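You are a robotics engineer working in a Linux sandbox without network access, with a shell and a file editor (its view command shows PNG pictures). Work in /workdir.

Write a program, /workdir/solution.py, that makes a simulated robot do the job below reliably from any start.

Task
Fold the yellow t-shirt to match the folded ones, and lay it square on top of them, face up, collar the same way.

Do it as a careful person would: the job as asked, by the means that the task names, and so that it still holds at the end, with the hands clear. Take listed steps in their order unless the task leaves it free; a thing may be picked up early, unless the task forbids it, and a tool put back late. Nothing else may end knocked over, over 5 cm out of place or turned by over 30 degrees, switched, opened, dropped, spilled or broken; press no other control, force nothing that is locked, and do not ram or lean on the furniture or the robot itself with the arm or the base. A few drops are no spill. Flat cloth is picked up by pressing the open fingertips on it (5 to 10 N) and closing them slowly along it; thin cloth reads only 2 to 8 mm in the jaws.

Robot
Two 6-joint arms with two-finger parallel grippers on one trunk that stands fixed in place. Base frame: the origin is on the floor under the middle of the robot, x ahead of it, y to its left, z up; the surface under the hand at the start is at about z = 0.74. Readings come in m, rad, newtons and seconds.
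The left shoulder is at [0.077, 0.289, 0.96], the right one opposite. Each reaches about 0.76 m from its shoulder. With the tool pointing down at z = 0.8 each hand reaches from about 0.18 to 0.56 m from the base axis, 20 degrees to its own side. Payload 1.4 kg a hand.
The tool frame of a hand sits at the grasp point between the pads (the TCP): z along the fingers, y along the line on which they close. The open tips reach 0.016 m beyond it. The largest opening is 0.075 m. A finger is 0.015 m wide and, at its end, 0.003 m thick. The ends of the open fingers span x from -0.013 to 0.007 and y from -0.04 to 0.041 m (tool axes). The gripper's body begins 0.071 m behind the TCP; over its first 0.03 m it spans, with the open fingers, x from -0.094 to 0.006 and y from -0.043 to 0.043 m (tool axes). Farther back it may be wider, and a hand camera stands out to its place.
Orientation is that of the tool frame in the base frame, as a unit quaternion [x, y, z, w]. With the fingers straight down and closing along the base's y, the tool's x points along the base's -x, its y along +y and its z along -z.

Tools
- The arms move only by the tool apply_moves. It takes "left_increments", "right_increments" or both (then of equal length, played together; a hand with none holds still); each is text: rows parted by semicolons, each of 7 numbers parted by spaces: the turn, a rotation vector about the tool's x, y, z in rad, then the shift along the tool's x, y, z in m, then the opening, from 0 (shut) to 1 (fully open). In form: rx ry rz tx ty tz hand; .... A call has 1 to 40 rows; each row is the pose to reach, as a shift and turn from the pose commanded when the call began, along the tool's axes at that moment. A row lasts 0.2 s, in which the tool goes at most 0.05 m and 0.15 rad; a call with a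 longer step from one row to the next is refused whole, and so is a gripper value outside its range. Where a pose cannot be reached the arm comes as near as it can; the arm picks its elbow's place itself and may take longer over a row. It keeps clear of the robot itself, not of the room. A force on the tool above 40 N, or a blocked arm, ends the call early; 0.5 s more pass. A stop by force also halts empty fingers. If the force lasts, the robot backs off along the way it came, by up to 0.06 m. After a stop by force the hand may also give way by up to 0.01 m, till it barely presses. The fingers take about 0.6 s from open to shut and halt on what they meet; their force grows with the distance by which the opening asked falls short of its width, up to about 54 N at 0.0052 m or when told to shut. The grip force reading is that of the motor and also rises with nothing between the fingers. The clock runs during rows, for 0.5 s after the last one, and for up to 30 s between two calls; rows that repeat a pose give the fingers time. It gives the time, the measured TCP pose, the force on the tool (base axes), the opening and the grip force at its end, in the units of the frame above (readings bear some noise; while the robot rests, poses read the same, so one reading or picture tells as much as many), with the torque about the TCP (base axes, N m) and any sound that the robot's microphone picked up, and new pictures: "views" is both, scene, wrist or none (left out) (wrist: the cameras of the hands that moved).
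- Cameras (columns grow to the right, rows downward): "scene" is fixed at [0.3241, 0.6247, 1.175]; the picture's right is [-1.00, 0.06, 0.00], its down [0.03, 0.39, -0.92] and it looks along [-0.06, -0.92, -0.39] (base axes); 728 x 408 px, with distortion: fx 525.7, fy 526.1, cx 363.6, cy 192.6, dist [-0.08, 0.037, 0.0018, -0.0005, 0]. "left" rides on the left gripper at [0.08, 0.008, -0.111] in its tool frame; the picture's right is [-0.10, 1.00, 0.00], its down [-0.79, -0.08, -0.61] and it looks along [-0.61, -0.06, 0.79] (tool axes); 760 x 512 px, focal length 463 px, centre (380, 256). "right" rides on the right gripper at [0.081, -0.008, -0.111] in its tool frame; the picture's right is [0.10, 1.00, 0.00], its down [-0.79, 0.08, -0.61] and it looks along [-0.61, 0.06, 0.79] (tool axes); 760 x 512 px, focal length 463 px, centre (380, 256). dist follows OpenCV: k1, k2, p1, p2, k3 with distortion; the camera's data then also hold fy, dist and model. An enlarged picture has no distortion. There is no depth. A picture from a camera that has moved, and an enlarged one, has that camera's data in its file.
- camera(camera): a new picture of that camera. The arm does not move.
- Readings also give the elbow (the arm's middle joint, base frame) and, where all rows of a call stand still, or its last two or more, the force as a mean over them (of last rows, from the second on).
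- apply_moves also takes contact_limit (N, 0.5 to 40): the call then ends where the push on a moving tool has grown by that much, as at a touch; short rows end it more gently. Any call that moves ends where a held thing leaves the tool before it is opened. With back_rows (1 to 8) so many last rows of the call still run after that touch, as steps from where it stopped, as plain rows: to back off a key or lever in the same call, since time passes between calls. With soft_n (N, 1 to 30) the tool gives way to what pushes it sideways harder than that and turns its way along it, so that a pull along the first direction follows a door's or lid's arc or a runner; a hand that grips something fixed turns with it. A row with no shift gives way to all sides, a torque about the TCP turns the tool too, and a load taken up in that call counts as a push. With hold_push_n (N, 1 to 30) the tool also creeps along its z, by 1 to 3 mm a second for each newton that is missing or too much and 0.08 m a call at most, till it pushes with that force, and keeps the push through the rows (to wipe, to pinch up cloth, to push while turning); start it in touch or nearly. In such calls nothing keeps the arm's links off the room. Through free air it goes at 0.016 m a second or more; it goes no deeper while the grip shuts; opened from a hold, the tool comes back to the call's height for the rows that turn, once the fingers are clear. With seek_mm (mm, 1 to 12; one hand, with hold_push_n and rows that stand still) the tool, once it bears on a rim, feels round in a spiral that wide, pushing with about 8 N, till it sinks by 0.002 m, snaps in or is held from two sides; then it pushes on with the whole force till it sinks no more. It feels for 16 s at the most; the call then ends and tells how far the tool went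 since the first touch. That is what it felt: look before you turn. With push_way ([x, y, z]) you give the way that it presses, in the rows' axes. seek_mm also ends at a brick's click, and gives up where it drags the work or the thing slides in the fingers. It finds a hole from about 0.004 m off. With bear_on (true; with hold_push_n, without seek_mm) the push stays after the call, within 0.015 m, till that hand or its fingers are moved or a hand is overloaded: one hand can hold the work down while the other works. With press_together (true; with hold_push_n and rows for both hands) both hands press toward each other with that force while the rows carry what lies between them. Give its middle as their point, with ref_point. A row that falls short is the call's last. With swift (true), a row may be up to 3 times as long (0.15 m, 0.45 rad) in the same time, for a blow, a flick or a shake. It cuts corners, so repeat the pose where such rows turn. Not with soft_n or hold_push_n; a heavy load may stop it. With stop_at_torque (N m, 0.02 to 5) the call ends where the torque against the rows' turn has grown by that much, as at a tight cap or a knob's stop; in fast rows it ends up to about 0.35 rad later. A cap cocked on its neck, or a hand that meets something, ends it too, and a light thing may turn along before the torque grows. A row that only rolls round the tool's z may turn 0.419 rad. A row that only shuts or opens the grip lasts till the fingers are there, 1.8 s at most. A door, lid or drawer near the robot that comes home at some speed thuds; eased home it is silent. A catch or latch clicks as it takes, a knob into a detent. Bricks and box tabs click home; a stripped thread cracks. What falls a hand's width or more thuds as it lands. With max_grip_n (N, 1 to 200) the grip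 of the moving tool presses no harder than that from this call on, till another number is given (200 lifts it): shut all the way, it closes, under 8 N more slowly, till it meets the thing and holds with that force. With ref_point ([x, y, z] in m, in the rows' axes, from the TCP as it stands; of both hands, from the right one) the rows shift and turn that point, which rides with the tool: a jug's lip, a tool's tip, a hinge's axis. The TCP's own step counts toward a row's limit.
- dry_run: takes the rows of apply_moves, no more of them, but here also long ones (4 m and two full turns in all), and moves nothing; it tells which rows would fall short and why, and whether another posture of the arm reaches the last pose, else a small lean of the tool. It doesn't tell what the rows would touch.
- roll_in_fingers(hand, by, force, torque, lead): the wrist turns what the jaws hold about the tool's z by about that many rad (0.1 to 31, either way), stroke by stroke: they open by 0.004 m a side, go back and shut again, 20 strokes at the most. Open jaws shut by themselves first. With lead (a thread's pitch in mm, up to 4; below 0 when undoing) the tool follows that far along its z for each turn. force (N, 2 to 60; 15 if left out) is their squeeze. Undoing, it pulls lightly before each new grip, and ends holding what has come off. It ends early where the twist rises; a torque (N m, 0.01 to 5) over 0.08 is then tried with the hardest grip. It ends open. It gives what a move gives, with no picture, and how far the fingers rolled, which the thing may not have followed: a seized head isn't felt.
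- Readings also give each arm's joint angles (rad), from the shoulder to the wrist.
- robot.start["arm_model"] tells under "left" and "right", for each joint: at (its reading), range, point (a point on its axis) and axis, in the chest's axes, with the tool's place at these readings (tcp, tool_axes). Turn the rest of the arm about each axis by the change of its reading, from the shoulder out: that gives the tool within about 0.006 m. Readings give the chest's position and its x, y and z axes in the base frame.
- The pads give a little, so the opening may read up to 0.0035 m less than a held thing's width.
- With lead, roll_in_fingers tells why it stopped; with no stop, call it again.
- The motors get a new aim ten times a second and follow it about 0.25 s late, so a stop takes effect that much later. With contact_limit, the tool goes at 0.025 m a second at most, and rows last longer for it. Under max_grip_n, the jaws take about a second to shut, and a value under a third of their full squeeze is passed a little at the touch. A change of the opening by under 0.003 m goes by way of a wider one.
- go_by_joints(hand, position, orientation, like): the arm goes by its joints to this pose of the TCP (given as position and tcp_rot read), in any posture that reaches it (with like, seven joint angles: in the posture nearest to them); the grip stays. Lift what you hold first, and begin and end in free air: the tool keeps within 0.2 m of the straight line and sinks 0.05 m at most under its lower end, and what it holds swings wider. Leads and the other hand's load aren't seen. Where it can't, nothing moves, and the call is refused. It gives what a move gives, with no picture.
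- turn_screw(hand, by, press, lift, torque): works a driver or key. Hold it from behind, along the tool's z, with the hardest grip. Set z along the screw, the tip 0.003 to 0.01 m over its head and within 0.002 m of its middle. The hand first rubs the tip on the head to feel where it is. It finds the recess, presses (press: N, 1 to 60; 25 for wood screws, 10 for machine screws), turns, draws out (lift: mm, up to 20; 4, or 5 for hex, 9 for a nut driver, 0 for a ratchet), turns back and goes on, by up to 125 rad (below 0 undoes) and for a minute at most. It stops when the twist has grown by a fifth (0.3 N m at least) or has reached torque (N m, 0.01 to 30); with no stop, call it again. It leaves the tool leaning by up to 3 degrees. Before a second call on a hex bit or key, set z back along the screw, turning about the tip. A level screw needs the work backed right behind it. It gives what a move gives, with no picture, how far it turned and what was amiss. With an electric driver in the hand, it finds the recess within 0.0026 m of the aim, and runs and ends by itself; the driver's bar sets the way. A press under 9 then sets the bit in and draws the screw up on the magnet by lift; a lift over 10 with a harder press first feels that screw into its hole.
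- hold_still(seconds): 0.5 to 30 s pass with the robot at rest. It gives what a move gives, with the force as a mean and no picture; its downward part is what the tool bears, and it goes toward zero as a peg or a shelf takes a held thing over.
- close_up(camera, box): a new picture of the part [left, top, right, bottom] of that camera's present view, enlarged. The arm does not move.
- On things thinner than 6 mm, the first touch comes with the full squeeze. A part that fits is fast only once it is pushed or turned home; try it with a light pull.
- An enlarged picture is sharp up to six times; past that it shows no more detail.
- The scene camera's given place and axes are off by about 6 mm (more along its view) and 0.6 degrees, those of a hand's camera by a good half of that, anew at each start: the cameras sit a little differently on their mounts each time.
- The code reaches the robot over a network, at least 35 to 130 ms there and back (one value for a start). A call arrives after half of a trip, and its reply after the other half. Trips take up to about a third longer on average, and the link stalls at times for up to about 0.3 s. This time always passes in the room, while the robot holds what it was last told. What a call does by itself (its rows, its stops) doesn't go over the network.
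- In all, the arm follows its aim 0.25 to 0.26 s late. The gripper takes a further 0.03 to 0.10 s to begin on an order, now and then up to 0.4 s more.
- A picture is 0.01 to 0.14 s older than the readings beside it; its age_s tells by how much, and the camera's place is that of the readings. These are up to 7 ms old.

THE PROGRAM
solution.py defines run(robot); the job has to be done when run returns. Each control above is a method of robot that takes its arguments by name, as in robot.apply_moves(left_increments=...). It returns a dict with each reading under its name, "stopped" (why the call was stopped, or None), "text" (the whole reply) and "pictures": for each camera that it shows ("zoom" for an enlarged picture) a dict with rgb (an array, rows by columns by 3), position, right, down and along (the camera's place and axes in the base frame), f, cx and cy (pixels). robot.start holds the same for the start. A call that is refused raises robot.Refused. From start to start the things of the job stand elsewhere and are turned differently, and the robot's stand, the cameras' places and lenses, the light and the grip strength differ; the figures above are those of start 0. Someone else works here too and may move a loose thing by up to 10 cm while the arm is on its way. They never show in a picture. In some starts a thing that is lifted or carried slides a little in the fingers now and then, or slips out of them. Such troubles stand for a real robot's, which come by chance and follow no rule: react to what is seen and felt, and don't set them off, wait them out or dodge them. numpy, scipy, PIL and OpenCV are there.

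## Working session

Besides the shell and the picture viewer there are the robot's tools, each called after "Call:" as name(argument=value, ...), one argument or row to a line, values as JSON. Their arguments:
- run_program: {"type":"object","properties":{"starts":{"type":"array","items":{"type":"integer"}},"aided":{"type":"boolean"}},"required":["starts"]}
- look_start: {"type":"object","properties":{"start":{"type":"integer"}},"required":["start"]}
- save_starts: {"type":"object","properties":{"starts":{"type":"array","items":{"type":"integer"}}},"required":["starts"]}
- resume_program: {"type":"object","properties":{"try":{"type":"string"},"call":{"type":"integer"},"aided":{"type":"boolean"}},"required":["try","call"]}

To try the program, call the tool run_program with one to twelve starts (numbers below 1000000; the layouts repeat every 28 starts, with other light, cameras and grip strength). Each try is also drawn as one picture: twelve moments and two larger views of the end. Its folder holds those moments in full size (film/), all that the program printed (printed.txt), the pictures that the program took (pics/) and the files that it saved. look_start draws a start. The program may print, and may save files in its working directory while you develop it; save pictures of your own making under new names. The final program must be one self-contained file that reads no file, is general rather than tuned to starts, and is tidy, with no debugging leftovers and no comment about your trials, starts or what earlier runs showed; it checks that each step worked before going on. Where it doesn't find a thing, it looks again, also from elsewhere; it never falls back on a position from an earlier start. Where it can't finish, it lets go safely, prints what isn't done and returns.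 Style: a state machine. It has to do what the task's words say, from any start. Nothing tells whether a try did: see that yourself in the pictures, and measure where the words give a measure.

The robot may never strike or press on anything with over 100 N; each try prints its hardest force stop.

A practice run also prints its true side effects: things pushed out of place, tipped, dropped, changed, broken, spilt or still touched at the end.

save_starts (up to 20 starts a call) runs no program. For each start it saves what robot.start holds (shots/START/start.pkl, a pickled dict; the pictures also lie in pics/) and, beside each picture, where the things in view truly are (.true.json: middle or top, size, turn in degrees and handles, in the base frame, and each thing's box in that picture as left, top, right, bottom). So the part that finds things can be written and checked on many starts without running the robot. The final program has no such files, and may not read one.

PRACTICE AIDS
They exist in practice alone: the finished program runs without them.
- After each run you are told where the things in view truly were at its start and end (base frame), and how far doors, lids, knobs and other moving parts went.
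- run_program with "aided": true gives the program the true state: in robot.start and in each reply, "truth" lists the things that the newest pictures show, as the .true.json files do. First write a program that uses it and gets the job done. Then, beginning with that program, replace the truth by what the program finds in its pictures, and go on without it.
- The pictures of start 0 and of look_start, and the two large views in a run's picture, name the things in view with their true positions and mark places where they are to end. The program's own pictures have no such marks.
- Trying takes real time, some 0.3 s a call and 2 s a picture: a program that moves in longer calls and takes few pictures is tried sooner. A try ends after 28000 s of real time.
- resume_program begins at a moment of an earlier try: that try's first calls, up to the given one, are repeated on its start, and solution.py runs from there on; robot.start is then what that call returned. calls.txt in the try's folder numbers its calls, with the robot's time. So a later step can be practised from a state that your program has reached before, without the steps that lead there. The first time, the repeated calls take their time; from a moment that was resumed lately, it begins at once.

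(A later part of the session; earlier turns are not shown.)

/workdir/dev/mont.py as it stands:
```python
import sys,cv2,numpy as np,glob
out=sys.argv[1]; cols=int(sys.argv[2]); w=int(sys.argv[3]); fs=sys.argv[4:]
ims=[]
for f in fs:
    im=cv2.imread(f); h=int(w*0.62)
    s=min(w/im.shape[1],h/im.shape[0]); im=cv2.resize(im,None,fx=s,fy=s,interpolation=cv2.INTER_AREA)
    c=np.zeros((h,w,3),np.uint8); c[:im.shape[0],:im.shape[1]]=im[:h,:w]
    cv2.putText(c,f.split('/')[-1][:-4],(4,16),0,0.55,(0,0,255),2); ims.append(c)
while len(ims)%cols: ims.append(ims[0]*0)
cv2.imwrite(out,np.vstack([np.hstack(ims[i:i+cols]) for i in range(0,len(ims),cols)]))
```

View /workdir/dev/m.png

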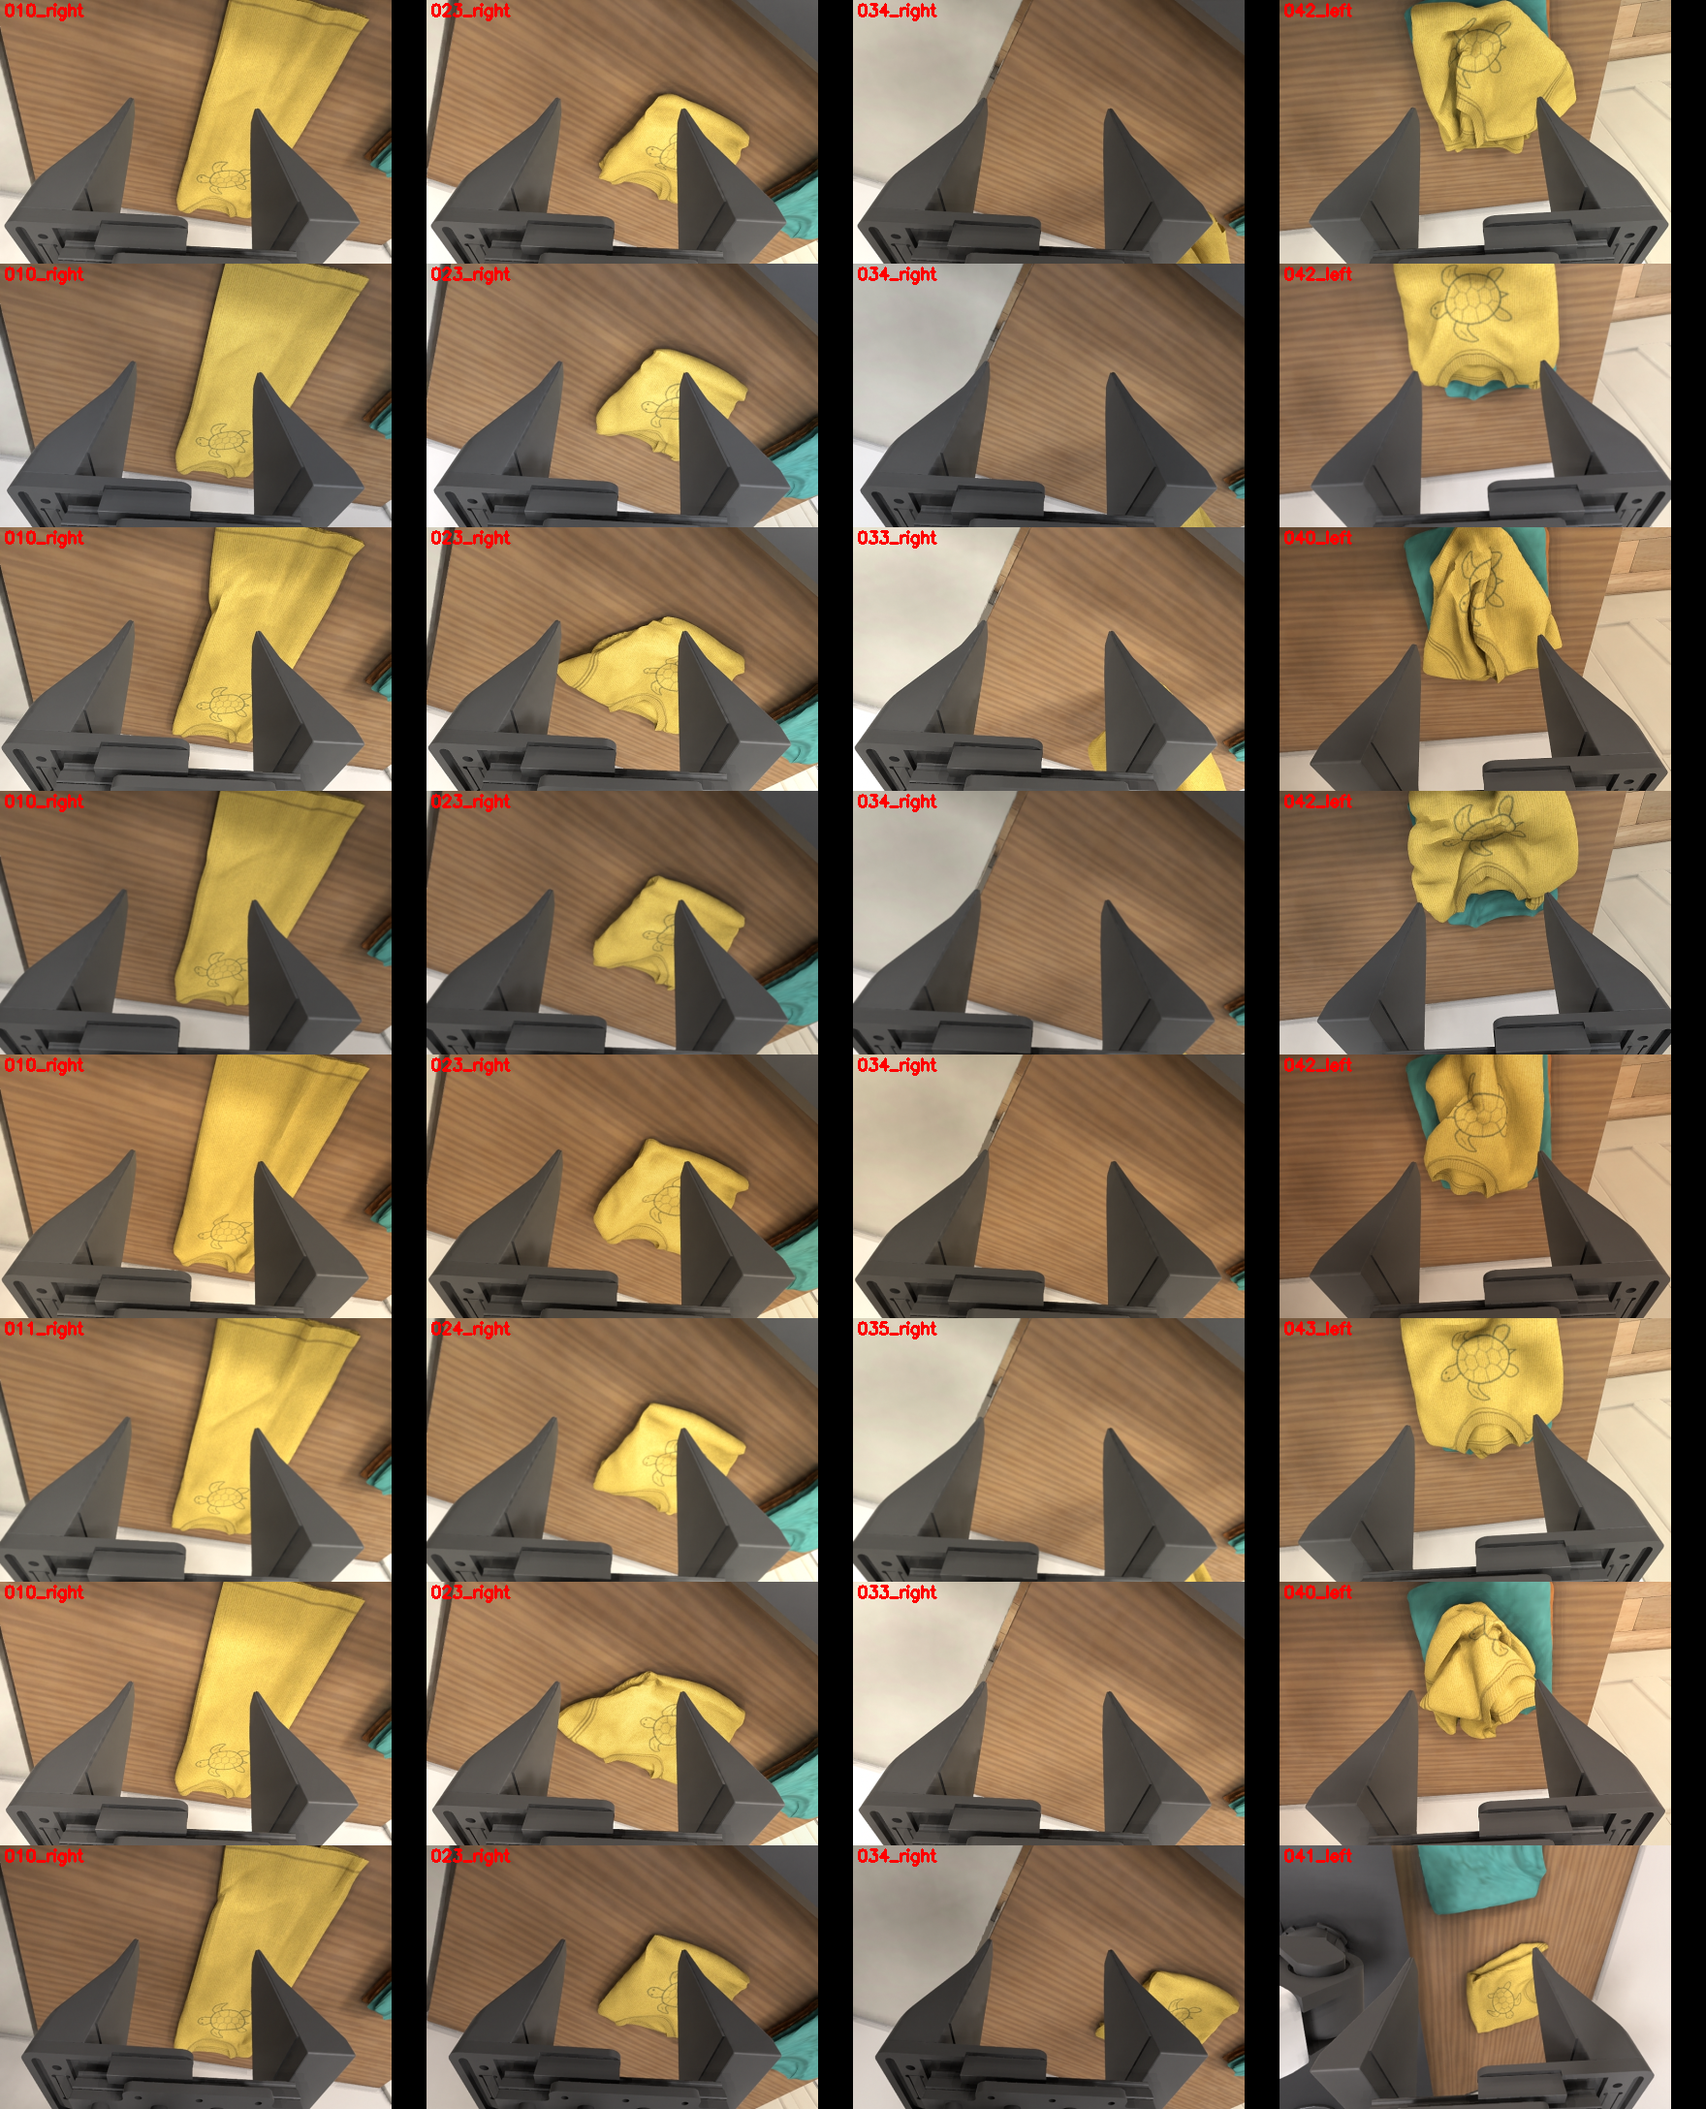

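```bash
cd /workdir; P=runs/007_start140/pics; ls $P/*.png | xargs -n1 basename | tr '\n' ' '; python3 dev/mont.py dev/m.png 3 560 $(ls $P/*.png | tail -n +5 | grep -v 035_right) runs/007_start28/pics/0{17,24,32,41}_scene.png runs/007_start28/pics/043_right.png 2>&1 | tail -1;  ls runs/007_start28/pics/*.png | xargs -n1 basename | tr '\n' ' '; grep -A2 -E 'pinch' runs/007_start{140,28,0}/out.txt | cut -d- -f2- | cut -c1-150
```

```text
000_left.png 000_right.png 000_scene.png 011_right.png 018_scene.png 024_right.png 025_scene.png 031_left.png 034_scene.png 035_right.png 042_scene.png 043_left.png 044_right.png 045_right.png AttributeError: 'NoneType' object has no attribute 'shape'
000_left.png 000_right.png 000_scene.png 010_right.png 017_scene.png 023_right.png 024_scene.png 031_left.png 033_scene.png 034_right.png 041_scene.png 042_left.png 043_right.png 044_right.png runs/007_start140/out.txt:[pinch] t=7.3 real=45.8 stop=None
    l p=[0.585  0.0856 0.7549] err=[ 37.1952 -14.0747  47.7404] rerr=[-3.2 -7.9 -0.2] F=[1.1, -0.3, 9.7] w=0.0033 gf=48.4
    r p=[0.2442 0.0692 0.7622] err=[ 1.269   8.3332 30.361 ] rerr=[ 2.5  1.  -0. ] F=[1.9, 1.5, 9.6] w=0.0031 gf=53.9
-
runs/007_start140/out.txt:[pinch] t=33.2 real=159.7 stop=None
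    l p=[0.4347 0.1525 0.7587] err=[ 23.5329 -15.4127  30.7772] rerr=[-3.9 -4.4 -0.1] F=[-2.9, -0.4, 12.6] w=0.0060 gf=29.4
    r p=[0.4487 0.0077 0.7605] err=[27.222  28.4989 43.5923] rerr=[ 6.5 -5.6  0.4] F=[0.4, 0.6, 11.8] w=0.0053 gf=54.0
-
runs/007_start140/out.txt:[pinch] t=53.7 real=76.5 stop=None
    l p=[0.3023 0.0664 0.759 ] err=[10.0036 -6.7608 20.61  ] rerr=[-0.8 -2.1  0.6] F=[-0.6, 1.4, 12.9] w=0.0041 gf=54.1
[lift3] t=57.0 real=73.3 stop=None
-
runs/007_start28/out.txt:[pinch] t=7.8 real=53.8 stop=None
    l p=[0.5838 0.0875 0.7549] err=[ 35.9952 -12.1747  47.7404] rerr=[-3.3 -7.8 -0.2] F=[-3.1, 1.7, 9.6] w=0.0032 gf=53.8
    r p=[0.2455 0.0701 0.7624] err=[ 2.569   9.2332 30.561 ] rerr=[ 2.6  0.8 -0.1] F=[-2.5, -6.2, 11.0] w=0.0028 gf=44.9
-
runs/007_start28/out.txt:[pinch] t=33.1 real=159.5 stop=None
    l p=[0.4283 0.1577 0.7583] err=[ 19.9118 -15.0636  29.8262] rerr=[-3.8 -3.7 -0.1] F=[-3.1, -0.9, 13.6] w=0.0062 gf=21.1
    r p=[0.442  0.0105 0.7608] err=[24.2867 26.6191 44.0211] rerr=[ 5.9 -5.3  0.5] F=[-4.1, -1.5, 12.3] w=0.0060 gf=20.2
-
runs/007_start28/out.txt:[pinch] t=58.0 real=151.8 stop=None
    l p=[0.3063 0.0689 0.7587] err=[15.8792 -5.5589 20.0849] rerr=[-0.5 -4.1  0.5] F=[-3.2, 3.3, 11.5] w=0.0085 gf=19.6
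[lift3] t=61.3 real=42.2 stop=None
-
runs/007_start0/out.txt:[pinch] t=7.5 real=44.2 stop=None
    l p=[0.5839 0.0861 0.7552] err=[ 36.0952 -13.5747  48.0404] rerr=[-3.2 -7.9 -0. ] F=[2.7, -0.5, 9.9] w=0.0031 gf=53.8
    r p=[0.2453 0.0697 0.7625] err=[ 2.369   8.8332 30.661 ] rerr=[ 2.7  0.8 -0. ] F=[0.9, -1.0, 10.0] w=0.0031 gf=54.3
-
runs/007_start0/out.txt:[pinch] t=32.9 real=101.1 stop=None
    l p=[0.4367 0.1557 0.7587] err=[ 25.3797 -14.6044  30.5474] rerr=[-3.4 -5.  -0.2] F=[0.5, -1.2, 12.5] w=0.0041 gf=54.2
    r p=[0.4424 0.0076 0.761 ] err=[24.3514 26.3536 44.1155] rerr=[ 5.8 -5.1  0.2] F=[-4.2, -1.2, 11.6] w=0.0071 gf=7.6
-
runs/007_start0/out.txt:[pinch] t=54.4 real=81.4 stop=None
    l p=[0.3136 0.0787 0.7587] err=[ 7.3546 -5.5093 20.572 ] rerr=[-0.9 -1.7  0.7] F=[1.4, -2.0, 13.1] w=0.0036 gf=54.0
[lift3] t=57.8 real=63.5 stop=None
```

```bash
cd /workdir; ls; ls dev runs; cat dev/lib1.py
```

```text
dev
pics
runs
shots
solution.py
start0
dev:
e1.py
e2.py
e3.py
e4.py
fake.py
geo.py
kin.py
lib0.py
lib1.py
m.png
mont.py
ov.py
ov0.png
ov1.png
ov2.png
ov3.png
ov4.png
ov5.png
t1.py
t2.py
t3.py
t4.py

runs:
002_start1
004_start0
005_start0
005_start27
005_start9
006_start0
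006_start112
006_start140
006_start28
006_start56
006_start84
007_start0
007_start112
007_start140
007_start168
007_start196
007_start28
007_start56
007_start84
import numpy as np, cv2, time, pickle, os
from scipy.spatial.transform import Rotation as Rot
np.set_printoptions(precision=4,suppress=True,linewidth=160)
DOWN=np.diag([-1.,1,-1])
BASE={'left':np.array([0.06,0.3,0.96]),'right':np.array([0.06,-0.3,0.96])}
SG={'left':1,'right':-1}
LO=np.array([-2.583,-1.536,0.035,-1.536,0.035,-2.059]); HI=np.array([3.019,2.059,3.054,1.536,3.107,2.059])
L1,L2,A2=0.264,np.hypot(0.245,0.06),np.arctan2(0.245,0.06)
def rx(a): c,s=np.cos(a),np.sin(a); return np.array([[1,0,0],[0,c,-s],[0,s,c]])
def ry(a): c,s=np.cos(a),np.sin(a); return np.array([[c,0,s],[0,1,0],[-s,0,c]])
def rz(a): c,s=np.cos(a),np.sin(a); return np.array([[c,-s,0],[s,c,0],[0,0,1]])
def fk(h,q,full=False):
    s=SG[h]; R=rz(-s*q[0]); P=[BASE[h]]; A=[np.array([0,0,-s*1.])]
    p=BASE[h]+R@[0.02,0,0]; P.append(p); A.append(R[:,1]); R=R@ry(q[1])
    p=p+R@[0,0,L1]; P.append(p); A.append(R[:,1]); R=R@ry(q[2]-np.pi/2)
    p=p+R@[0.245,0,0.06]; P.append(p); A.append(R[:,1]); R=R@ry(q[3]-np.pi/2)
    p=p+R@[0,0,-0.074]; P.append(p); A.append(s*R[:,0]); R=R@rx(s*(q[4]-np.pi/2))
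    P.append(p); A.append(s*R[:,2]); R=R@rz(s*q[5])@DOWN
    p=p+R@[0.044,0,0.1663]
    if full:
        A=np.array(A); P=np.array(P)
        return p,R,np.vstack([np.cross(A,p-P).T,A.T]),P
    return p,R
def ik(h,p,R):
    s=SG[h]; W=p-R@[0.044,0,0.1663]-BASE[h]; phi=np.arctan2(W[1],W[0])
    M=rz(-phi)@R@DOWN
    b=np.arcsin(-M[1,2]); a=np.arctan2(M[0,2],M[2,2]); c=np.arctan2(M[1,0],M[1,1])
    r=np.hypot(W[0],W[1])-0.02+0.074*np.sin(a); z=W[2]+0.074*np.cos(a); d=np.hypot(r,z)
    ce=(d*d-L1*L1-L2*L2)/(2*L1*L2); e=np.arccos(np.clip(ce,-1,1))
    q2=np.arctan2(r,z)-np.arctan2(L2*np.sin(e),L1+L2*np.cos(e)); q3=e-A2+np.pi/2
    q=np.array([-s*phi,q2,q3,a-q2-q3+np.pi,s*b+np.pi/2,s*c])
    return q,min((L1+L2-d)*10,(q-LO).min(),(HI-q).min())
def ori(yaw=0,tilt=0,az=None,roll=0):
    if az is None: return rz(np.radians(yaw))@rx(np.radians(roll))@ry(-np.radians(tilt))@DOWN
    a=np.radians(az)
    return Rot.from_rotvec(np.radians(tilt)*np.array([np.sin(a),-np.cos(a),0])).as_matrix()@rz(np.radians(yaw))@DOWN
LOG=[]
class Bot:
    def __init__(s,robot):
        s.r=robot; s.last=robot.start; s.cmd={}; s.grip={}; s.n=0
        for h in BASE:
            s.cmd[h]=s.pose(h); s.grip[h]=1.0 if s.last[h+'_gripper_width']>0.07 else (0.0 if s.last[h+'_grasp_force']>5 else s.last[h+'_gripper_width']/0.075)
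    def pose(s,h):
        return np.array(s.last[h+'_position'],float),Rot.from_quat(s.last[h+'_tcp_rot']).as_matrix()
    def q(s,h): return np.array(s.last[h+'_joint angles'])[[0,1,3,4,5,6]]
    def sync(s,h): s.cmd[h]=s.pose(h)
    def rows(s,h,pts):
        p0,R0=s.cmd[h]; out=[]
        for p,R,g in pts:
            q,m=ik(h,p,R)
            if m<0.03: print('  !! margin',h,p,q,m)
            rv=Rot.from_matrix(R0.T@R).as_rotvec(); t=R0.T@(p-p0)
            out.append(' '.join('%.5f'%v for v in (*rv,*t,g)))
        return '; '.join(out)
    def play(s,paths,tag='',**kw):
        n=max(len(v) for v in paths.values())
        paths={h:list(v)+[v[-1]]*(n-len(v)) for h,v in paths.items()}
        for k in range(0,n,40):
            t0=time.time()
            a={h+'_increments':s.rows(h,v[k:k+40]) for h,v in paths.items()}
            kk=dict(kw)
            if k+40<n: kk.pop('views',None)
            s.last=s.r.apply_moves(**a,**kk)
            for h,v in paths.items():
                p,R,g=v[min(k+39,n-1)]; s.cmd[h]=(p,R); s.grip[h]=g
            s.report(tag,paths,time.time()-t0)
            if s.last['stopped']: break
        return s.last
    def report(s,tag,hs,dt=0):
        L=s.last
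        print('[%s] t=%.1f real=%.1f stop=%s'%(tag,L['t'],dt,L['stopped']))
        for l in L['text'].split('\n'):
            if not l.startswith(('t:','left_','right_','chest','left joints','right joints')): print('    TEXT',l[:300])
        for h in hs:
            p,R=s.pose(h); pc,Rc=s.cmd[h]
            print('    %s p=%s err=%s rerr=%s F=%s w=%.4f gf=%.1f'%(h[0],p,(p-pc)*1000,np.degrees(Rot.from_matrix(R@Rc.T).as_rotvec()).round(1),L[h+'_force'],L[h+'_gripper_width'],L[h+'_grasp_force']))
            LOG.append((tag,h,ik(h,pc,Rc)[0],s.q(h),p,R,L.get(h+'_mean force',L[h+'_force']),L[h+'_ft_torque']))
        pickle.dump(LOG,open('log.pkl','wb'))
    def go(s,tag='',step=0.04,turn=0.12,hold=0,kw={},**tg):
        tg={h:(v if isinstance(v,list) else [v]) for h,v in tg.items()}
        cur={h:(*s.cmd[h],s.grip[h]) for h in tg}; paths={h:[] for h in tg}
        for i in range(max(len(v) for v in tg.values())):
            nx={}
            for h,v in tg.items():
                p,R,g=v[min(i,len(v)-1)]
                nx[h]=(cur[h][0] if p is None else np.array(p,float),cur[h][1] if R is None else R,cur[h][2] if g is None else g)
            n=max(1,max(int(np.ceil(max(np.linalg.norm(nx[h][0]-cur[h][0])/step,Rot.from_matrix(nx[h][1]@cur[h][1].T).magnitude()/turn))) for h in tg))
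            for h in tg:
                rv=Rot.from_matrix(nx[h][1]@cur[h][1].T).as_rotvec()
                for k in range(1,n+1):
                    f=k/n
                    paths[h].append((cur[h][0]*(1-f)+nx[h][0]*f,Rot.from_rotvec(rv*f).as_matrix()@cur[h][1],nx[h][2]))
            cur=nx
        for h in tg: paths[h]+=[paths[h][-1]]*hold
        return s.play(paths,tag,**kw)
    def pic(s,c,name=None):
        r=s.r.camera(camera=c); p=r['pictures'][c]
        s.n+=1
        pickle.dump((p,{k:v for k,v in r.items() if k!='pictures'},{k:v for k,v in s.last.items() if k!='pictures'}),open('p%02d_%s_%s.pkl'%(s.n,c,name or ''),'wb'))
        return p
import re,sys
START=int(re.search(r'start(\d+)',os.getcwd()).group(1)) if 'runs' in os.getcwd() else 0
if 'runs' in os.getcwd():
    _f=open('out.txt','w'); _p=print
    def print(*a): _p(*a,file=_f,flush=True)
K=np.array([80,80,80,10,10,10.]); FR=np.array([0.006,0.014,0.012,0.018,0.009,0.016])
ZT=0.74
def pressed(h,p,R,f):
    q,_=ik(h,p,R); J=fk(h,q,True)[2]; tau=-f*J[2]
    return fk(h,q+tau/K)
def reach(h,p,R,m=0.10):
    d=np.asarray(p)[:2]-BASE[h][:2]; d=d/np.linalg.norm(d)
    for t in np.radians(np.arange(0,80,1.)):
        Rt=Rot.from_rotvec(t*np.array([d[1],-d[0],0])).as_matrix()@R
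        if ik(h,np.asarray(p),Rt)[1]>m: return Rt
    print('  !! no reach',h,p); return R
def tcp(tip,R): return np.asarray(tip,float)-R@[-0.003,0,0.016]
def shirt(robot):
    T=robot.start['truth']; T=T['things'] if isinstance(T,dict) else T
    C=np.array([t for t in T if 'yellow' in t['name']][0]['corners'])[:,:2]
    O=C[:2].mean(0); u=C[2:].mean(0)-O; u/=np.linalg.norm(u); v=np.array([-u[1],u[0]])
    return O,u,v
def pinch(b,tg,w=0.035,f=8,zs=ZT,n=6):
    g=w/0.075
    b.go('over',hold=1,**{h:[(tcp([*xy,zs+0.06],R),reach(h,tcp([*xy,zs+0.06],R),R),g),(tcp([*xy,zs+0.02],R),R,g)] for h,(xy,R) in tg.items()})
    P={}
    for h,(xy,R) in tg.items():
        p=tcp([*xy,zs],R); pp=pressed(h,p,R,f+2)
        P[h]=[(p+[0,0,0.005],R,g),(p,R,g),(*pressed(h,p,R,f/2),g),(*pp,g),(*pp,g)]
        P[h]+=[(pp[0]+[0,0,-0.0002*(i+1)],pp[1],g*(1-(i+1)/n)) for i in range(n)]+[(pp[0]+[0,0,-0.0002*(n+1)],pp[1],0)]
    b.play(P,'pinch')
def carry(b,tag,path,step=0.03,hold=0,**kw):
    # path: {hand:[(tip,R)...]}; orientation leans as needed
    hs=list(path); out={h:[] for h in hs}
    for i in range(1,len(path[hs[0]])):
        n=max(1,int(np.ceil(max(max(np.linalg.norm(np.subtract(path[h][i][0],path[h][i-1][0]))/step,Rot.from_matrix(path[h][i][1]@path[h][i-1][1].T).magnitude()/0.1) for h in hs))))
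        for h in hs:
            (p0,R0),(p1,R1)=path[h][i-1],path[h][i]; rv=Rot.from_matrix(R1@R0.T).as_rotvec()
            for k in range(1,n+1):
                tip=np.array(p0)+(np.array(p1)-p0)*k/n; R=Rot.from_rotvec(rv*k/n).as_matrix()@R0
                R=reach(h,tcp(tip,R),R); out[h].append((tcp(tip,R),R,b.grip[h]))
    res={h:[] for h in hs}; prev={h:b.cmd[h] for h in hs}
    for i in range(len(out[hs[0]])):
        n=max(1,int(np.ceil(max(max(np.linalg.norm(out[h][i][0]-prev[h][0])/0.048,Rot.from_matrix(out[h][i][1]@prev[h][1].T).magnitude()/0.14) for h in hs))))
        for h in hs:
            p,R,g=out[h][i]; rv=Rot.from_matrix(R@prev[h][1].T).as_rotvec()
            res[h]+=[(prev[h][0]+(p-prev[h][0])*k/n,Rot.from_rotvec(rv*k/n).as_matrix()@prev[h][1],g) for k in range(1,n+1)]
            prev[h]=(p,R)
    for h in hs: res[h]+=[res[h][-1]]*hold
    return b.play(res,tag,**kw)
def pics(b,cs=('scene','left','right')):
    for c in cs: b.pic(c)
def balls(h,q):
    p,R,J,P=fk(h,q,True); B=[]; A=J[3:].T
    for t in (0.25,0.5,0.75): B.append((*(P[1]+(P[2]-P[1])*t),0.035))
    B.append((*P[2],0.05))
    k=P[2]+ (P[3]-P[2])*0.0
    n=np.cross(A[2],P[3]-P[2]); n=n/np.linalg.norm(n)
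    for t in (0.2,0.4,0.6,0.8): B.append((*(P[2]+(P[3]-P[2])*t-n*0.045*(1-t)),0.035))
    B.append((*P[3],0.04)); B.append((*P[4],0.04)); B.append((*(P[4]+SG[h]*A[4]*0.045),0.04))
    for x,z,r in ((-0.044,-0.125,0.04),(-0.02,-0.085,0.04),(-0.068,-0.08,0.035),(-0.02,-0.04,0.03),(0,0,0.016),(0.04,-0.115,0.01),(0.085,-0.115,0.018)):
        B.append((*(p+R@[x,0,z]),r))
    return np.array(B)
def clear(ql,qr):
    a,b=balls('left',ql),balls('right',qr)
    D=np.linalg.norm(a[:,None,:3]-b[None,:,:3],axis=-1)-a[:,None,3]-b[None,:,3]
    return D.min(),np.unravel_index(D.argmin(),D.shape)
def plat(h,q):
    a=balls(h,q)[4:]; d=np.maximum(np.abs(a[:,:3]-[0.035,0,0.82])-[0.125,0.45,0.03],0)
    return (np.linalg.norm(d,axis=1)-a[:,3]).min()
```

```bash
cd /workdir; cat dev/e4.py; cat dev/fake.py; cat dev/geo.py; cat dev/mont.py; cat dev/t4.py
```

```text
def things(b):
    r=b.r.camera(camera='right'); T=r['truth']; T=T['things'] if isinstance(T,dict) else T
    print(T[0]); return T
def frame(T):
    C=np.array(T[0]['corners'])[:,:2]; c=C.mean(0)
    near=C[np.argsort(C[:,0])[:2]]; far=C[np.argsort(C[:,0])[2:]]
    O=near.mean(0); u=far.mean(0)-O; u/=np.linalg.norm(u); return O,u,np.array([-u[1],u[0]]),np.degrees(np.arctan2(u[1],u[0]))
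def run(robot):
    b=Bot(robot); O,u,v=shirt(robot); th=np.degrees(np.arctan2(u[1],u[0]))
    k=START//28
    w,uF,H,vf=0.035,0.38,0.35,0.092
    pt={'left':O+uF*u+vf*v,'right':O+0.02*u+vf*v}
    R={'left':ori(th-10,33),'right':ori(th,-14)}
    b.go('up',left=((0.40,0.2,0.92),ori(-10,20),1),right=((0.28,0.0,0.92),ori(0,0),1))
    pinch(b,{h:(pt[h],R[h]) for h in pt},w=w,f=6,n=4)
    R['right']=ori(th,-12,None,12); R['left']=ori(th,35,None,-10)
    def P(*a): return {h:[([*(pt[h]+d*v),ZT+z],R[h]) for d,z in a] for h in pt}
    d1=0.06; d2=d1-0.18; d3=d2+0.20
    carry(b,'lift',P((0,0.0),(0,0.08),(0.0,0.18),(d1,H),(d1,H),(d2,0.17),(d3-0.08,0.09),(d3-0.02,0.03),(d3,0.008)))
    b.go('open',left=(None,None,w/0.075),right=(None,None,w/0.075))
    carry(b,'away',P((d3,0.008),(d3,0.06)))
    b.go('look',left=((0.33,0.22,0.95),ori(-20,0),1),right=((0.28,-0.05,0.95),ori(10,0),1))
    O,u,v,th=frame(things(b))
    pt={'left':O+0.22*u+0.065*v,'right':O+0.22*u-0.065*v}
    R={'left':ori(th-90,33),'right':ori(th+90,33)}
    b.go('up2',**{h:(tcp([*pt[h],0.88],R[h]),R[h],0.5) for h in pt})
    pinch(b,{h:(pt[h],R[h]) for h in pt},w=[0.035,0.05][k%2],f=7,n=4)
    def P(*a): return {h:[([*(pt[h]+d*u),ZT+z],R[h]) for d,z in a] for h in pt}
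    carry(b,'lift2',P((0,0.0),(0,0.12),(0.06,0.245)),hold=1)
    pics(b,['scene'])
    carry(b,'lay2',P((0.06,0.245),(-0.12,0.04),(-0.155,0.012)))
    b.go('open',left=(None,None,0.5),right=(None,None,0.5))
    carry(b,'away',P((-0.155,0.012),(-0.155,0.07)))
    b.go('look',left=((0.30,0.25,0.95),ori(-30,0),1),right=((0.26,-0.1,0.95),ori(25,0),1))
    T=things(b); O,u,v,th=frame(T); pics(b,['scene'])
    b.go('park',right=((0.26,-0.25,0.95),ori(25,0),1))
    S=[t for t in T if 'teal' in t['name']][0]; sa=S['yaw']+90; su=np.array([np.cos(np.radians(sa)),np.sin(np.radians(sa))]); sc=np.array(S['centre'][:2])
    du,w,yaw=[(0.025,0.035,-90),(0.015,0.06,-90),(0.02,0.035,0),(0.04,0.075,-90),(0.02,0.075,0),(0.012,0.04,-90),(0.06,0.05,0),(0.2,0.04,-90)][k]
    Rg=ori(th+yaw); p=O+du*u
    b.go('up3',left=(tcp([*p,0.88],Rg),Rg,0.5))
    pinch(b,{'left':(p,Rg)},w=w,f=8,n=4)
    pics(b,['left'])
    Rs=ori(sa+yaw); zs=0.782
    sg=1 if du<0.1 else -1
    e=sc+su*(-0.1145+du)
    carry(b,'lift3',{'left':[([*p,ZT],Rg),([*(p+sg*0.03*u),ZT+0.1],Rg),([*(p+sg*0.12*u),zs+0.25],Rg)]},hold=1)
    pics(b,['scene','right'])
    carry(b,'carry3',{'left':[([*(p+sg*0.12*u),zs+0.25],Rg),([*(e+sg*0.24*su),zs+0.25],Rs),([*(e+sg*0.24*su),zs+0.25],Rs),([*(e+sg*0.03*su),zs+0.04],Rs),([*e,zs+0.015],Rs)]})
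    b.go('open',left=(None,None,0.5))
    carry(b,'away',{'left':[([*e,zs+0.015],Rs),([*e,zs+0.08],Rs)]})
    b.go('look',left=((0.25,0.37,0.98),ori(0,0),1),right=((0.28,0.03,0.93),ori(60,0),1))
    pics(b); things(b)
import sys,pickle,json,os
sys.argv=sys.argv+['0']
src=open('/workdir/solution.py').read(); os.makedirs('/tmp/f',exist_ok=True); os.chdir('/tmp/f'); exec(src)
class F:
    def __init__(s,n):
        s.start=pickle.load(open(f'/workdir/shots/{n}/start.pkl','rb')); s.start['truth']=json.load(open(f'/workdir/shots/{n}/pics/000_left.true.json'))
    def camera(s,camera): 
        return s.start
def play(s,paths,tag='',**kw):
    n=max(len(v) for v in paths.values()); m=[]
    for i in range(n):
        for h,v in paths.items(): p,R,g=v[min(i,len(v)-1)]; s.cmd[h]=(p,R); s.grip[h]=g
        (ql,a),(qr,c)=ik('left',*s.cmd['left']),ik('right',*s.cmd['right'])
        m.append((a,c,clear(ql,qr)[0],plat('left',ql),plat('right',qr)))
    print(tag,n,np.min(m,0).round(3),np.argmin(m,0))
Bot.play=play
_fr=iter([(np.array([0.222,0.06]),np.array([1.,0]),np.array([0,1.]),0),(np.array([0.29,0.06]),np.array([1.,0]),np.array([0,1.]),0)])
frame=lambda T: next(_fr)
things=lambda b: b.r.start['truth']['things']
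run(F(int(sys.argv[1])))
import numpy as np,cv2,pickle,json
def proj(p,X):
    X=np.asarray(X,float); d=X-np.array(p['position'])
    x=d@np.array(p['right']); y=d@np.array(p['down']); z=d@np.array(p['along'])
    z=np.where(z>1e-3,z,np.nan); x=x/z;y=y/z
    if 'dist' in p and p['dist'] is not None:
        k1,k2,p1,p2,k3=p['dist']; r2=x*x+y*y; r2=np.where(r2<1.2,r2,np.nan); g=1+k1*r2+k2*r2**2+k3*r2**3
        x,y=x*g+2*p1*x*y+p2*(r2+2*x*x),y*g+p1*(r2+2*y*y)+2*p2*x*y
    return np.stack([p['cx']+p['f']*x,p['cy']+p.get('fy',p['f'])*y],-1)
X0,X1,Y0,Y1=0.05,0.85,-0.5,0.7
def top(p,z=0.742,res=0.002):
    xs=np.arange(X1,X0,-res); ys=np.arange(Y1,Y0,-res)
    G=np.stack([*np.meshgrid(xs,ys,indexing='ij'),np.full((len(xs),len(ys)),z)],-1)
    uv=np.nan_to_num(proj(p,G),nan=-1).astype(np.float32)
    return cv2.remap(np.ascontiguousarray(p['rgb'][:,:,::-1]),uv[...,0],uv[...,1],cv2.INTER_LINEAR)
def px(P,res=0.002): return (int(round((Y1-P[1])/res)),int(round((X1-P[0])/res)))
def grid(im,res=0.002):
    for x in np.arange(0.1,0.85,0.1):
        cv2.line(im,px((x,Y0),res),px((x,Y1),res),(255,120,0),1); cv2.putText(im,'%.1f'%x,px((x,Y1),res),0,0.4,(255,255,255),1)
    for y in np.arange(-0.4,0.7,0.1):
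        cv2.line(im,px((X0,y),res),px((X1,y),res),(255,120,0),1); cv2.putText(im,'%.1f'%y,px((X1-0.025,y),res),0,0.4,(255,255,255),1)
    return im
import sys,cv2,numpy as np,glob
out=sys.argv[1]; cols=int(sys.argv[2]); w=int(sys.argv[3]); fs=sys.argv[4:]
ims=[]
for f in fs:
    im=cv2.imread(f); h=int(w*0.62)
    s=min(w/im.shape[1],h/im.shape[0]); im=cv2.resize(im,None,fx=s,fy=s,interpolation=cv2.INTER_AREA)
    c=np.zeros((h,w,3),np.uint8); c[:im.shape[0],:im.shape[1]]=im[:h,:w]
    cv2.putText(c,f.split('/')[-1][:-4],(4,16),0,0.55,(0,0,255),2); ims.append(c)
while len(ims)%cols: ims.append(ims[0]*0)
cv2.imwrite(out,np.vstack([np.hstack(ims[i:i+cols]) for i in range(0,len(ims),cols)]))
from geo import *
import glob,sys
from scipy.spatial.transform import Rotation as Rot
from scipy.optimize import least_squares
from scipy.sparse import lil_matrix
exec(open('lib1.py').read())
def edges(p):
    hsv=cv2.cvtColor(cv2.GaussianBlur(p['rgb'],(3,3),0),cv2.COLOR_RGB2HSV).astype(int)
    H,S,V=hsv[...,0],hsv[...,1],hsv[...,2]
    y=((H>=18)&(H<=33)&(S>110)&(V>70)).astype(np.uint8)
    y=cv2.morphologyEx(y,cv2.MORPH_OPEN,np.ones((3,3))); y=cv2.morphologyEx(y,cv2.MORPH_CLOSE,np.ones((5,5)))
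    grey=cv2.dilate(cv2.morphologyEx((S<60).astype(np.uint8),cv2.MORPH_OPEN,np.ones((3,3))),np.ones((9,9)))
    cs=[c[:,0] for c in cv2.findContours(y,cv2.RETR_EXTERNAL,cv2.CHAIN_APPROX_NONE)[0] if cv2.contourArea(c)>300]
    c=np.vstack(cs); h,w=y.shape
    c=c[(c[:,0]>2)&(c[:,0]<w-3)&(c[:,1]>2)&(c[:,1]<h-3)]; c=c[grey[c[:,1],c[:,0]]==0]
    return c[::6]+0.5
def poly(t):
    h=np.r_[[[0,0.1665]],t[:10].reshape(5,2)]
    return np.r_[h,[[t[10],0.028],[t[10],-0.028]],h[::-1]*[1,-1]]
def dist(P,Q):
    A=Q;B=np.roll(Q,-1,0);d=B-A
    t=np.clip(((P[:,None]-A)*d).sum(-1)/(d*d).sum(-1),0,1); r=P[:,None]-A-t[...,None]*d
    D=np.linalg.norm(r,axis=-1); k=D.argmin(1); i=np.arange(len(P))
    return D[i,k]*np.sign(r[i,k,0]*d[k,1]-r[i,k,1]*d[k,0])
t0=np.array([0.285,0.1665,0.255,0.21,0.345,0.252,0.405,0.145,0.445,0.058,0.43])
for s in (0,9,27):
    tr=json.load(open(f'/workdir/shots/{s}/pics/000_left.true.json'))['things'][0]; C=np.array(tr['corners'])[:,:2]
    O=C[:2].mean(0); u=C[2:].mean(0)-O; u/=np.linalg.norm(u); v=np.array([-u[1],u[0]])
    V=[]
    for f in sorted(glob.glob(f'/workdir/runs/005_start{s}/p*.pkl'))[:20]:
        p,r,L=pickle.load(open(f,'rb')); h=f.split('_')[-2]; e=edges(p)
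        Rc=np.array([p['right'],p['down'],p['along']]).T
        ray=np.c_[(e-[p['cx'],p['cy']])/p['f'],np.ones(len(e))]@Rc.T
        V.append((h,np.array(L[h+'_position']),np.array(p['position']),ray,np.array(L[h+'_joint angles'])[[0,1,3,4,5,6]],Rot.from_quat(L[h+'_tcp_rot']).as_matrix()))
    def res(x,view,t):
        h,tcp,c,ray,q,_=view; R=Rot.from_rotvec(x[:3]).as_matrix(); c=tcp+R@(c-tcp)+x[3:6]; d=ray@R.T
        k=(0.742-c[2])/d[:,2]; P=(c+d*k[:,None])[:,:2]-O
        return dist(np.c_[P@u,P@v],poly(t))/k*463
    t=t0.copy(); X=[np.zeros(6) for _ in V]
    for it,fs in enumerate((20,3,1.5,1.5,1.5)):
        for i,w in enumerate(V):
            X[i]=least_squares(lambda x:np.r_[res(x,w,t),x[3:]/0.004*2],X[i],loss='soft_l1',f_scale=fs,x_scale=0.01).x
        if it: t=least_squares(lambda t:np.concatenate([res(x,w,t) for x,w in zip(X,V)]),t,loss='soft_l1',f_scale=fs,x_scale=0.01).x
    print(s,t.round(3)); t0=t
    for hh in ('left','right'):
      for x,w in zip(X,V):
        if w[0]==hh: print(w[0][0],w[4].round(2),'rot',np.degrees(x[:3]).round(1),'tool',np.degrees(w[5].T@x[:3]).round(1),'d',(x[3:]*1000).round(0),'res %.1f'%np.median(np.abs(res(x,w,t))))
```

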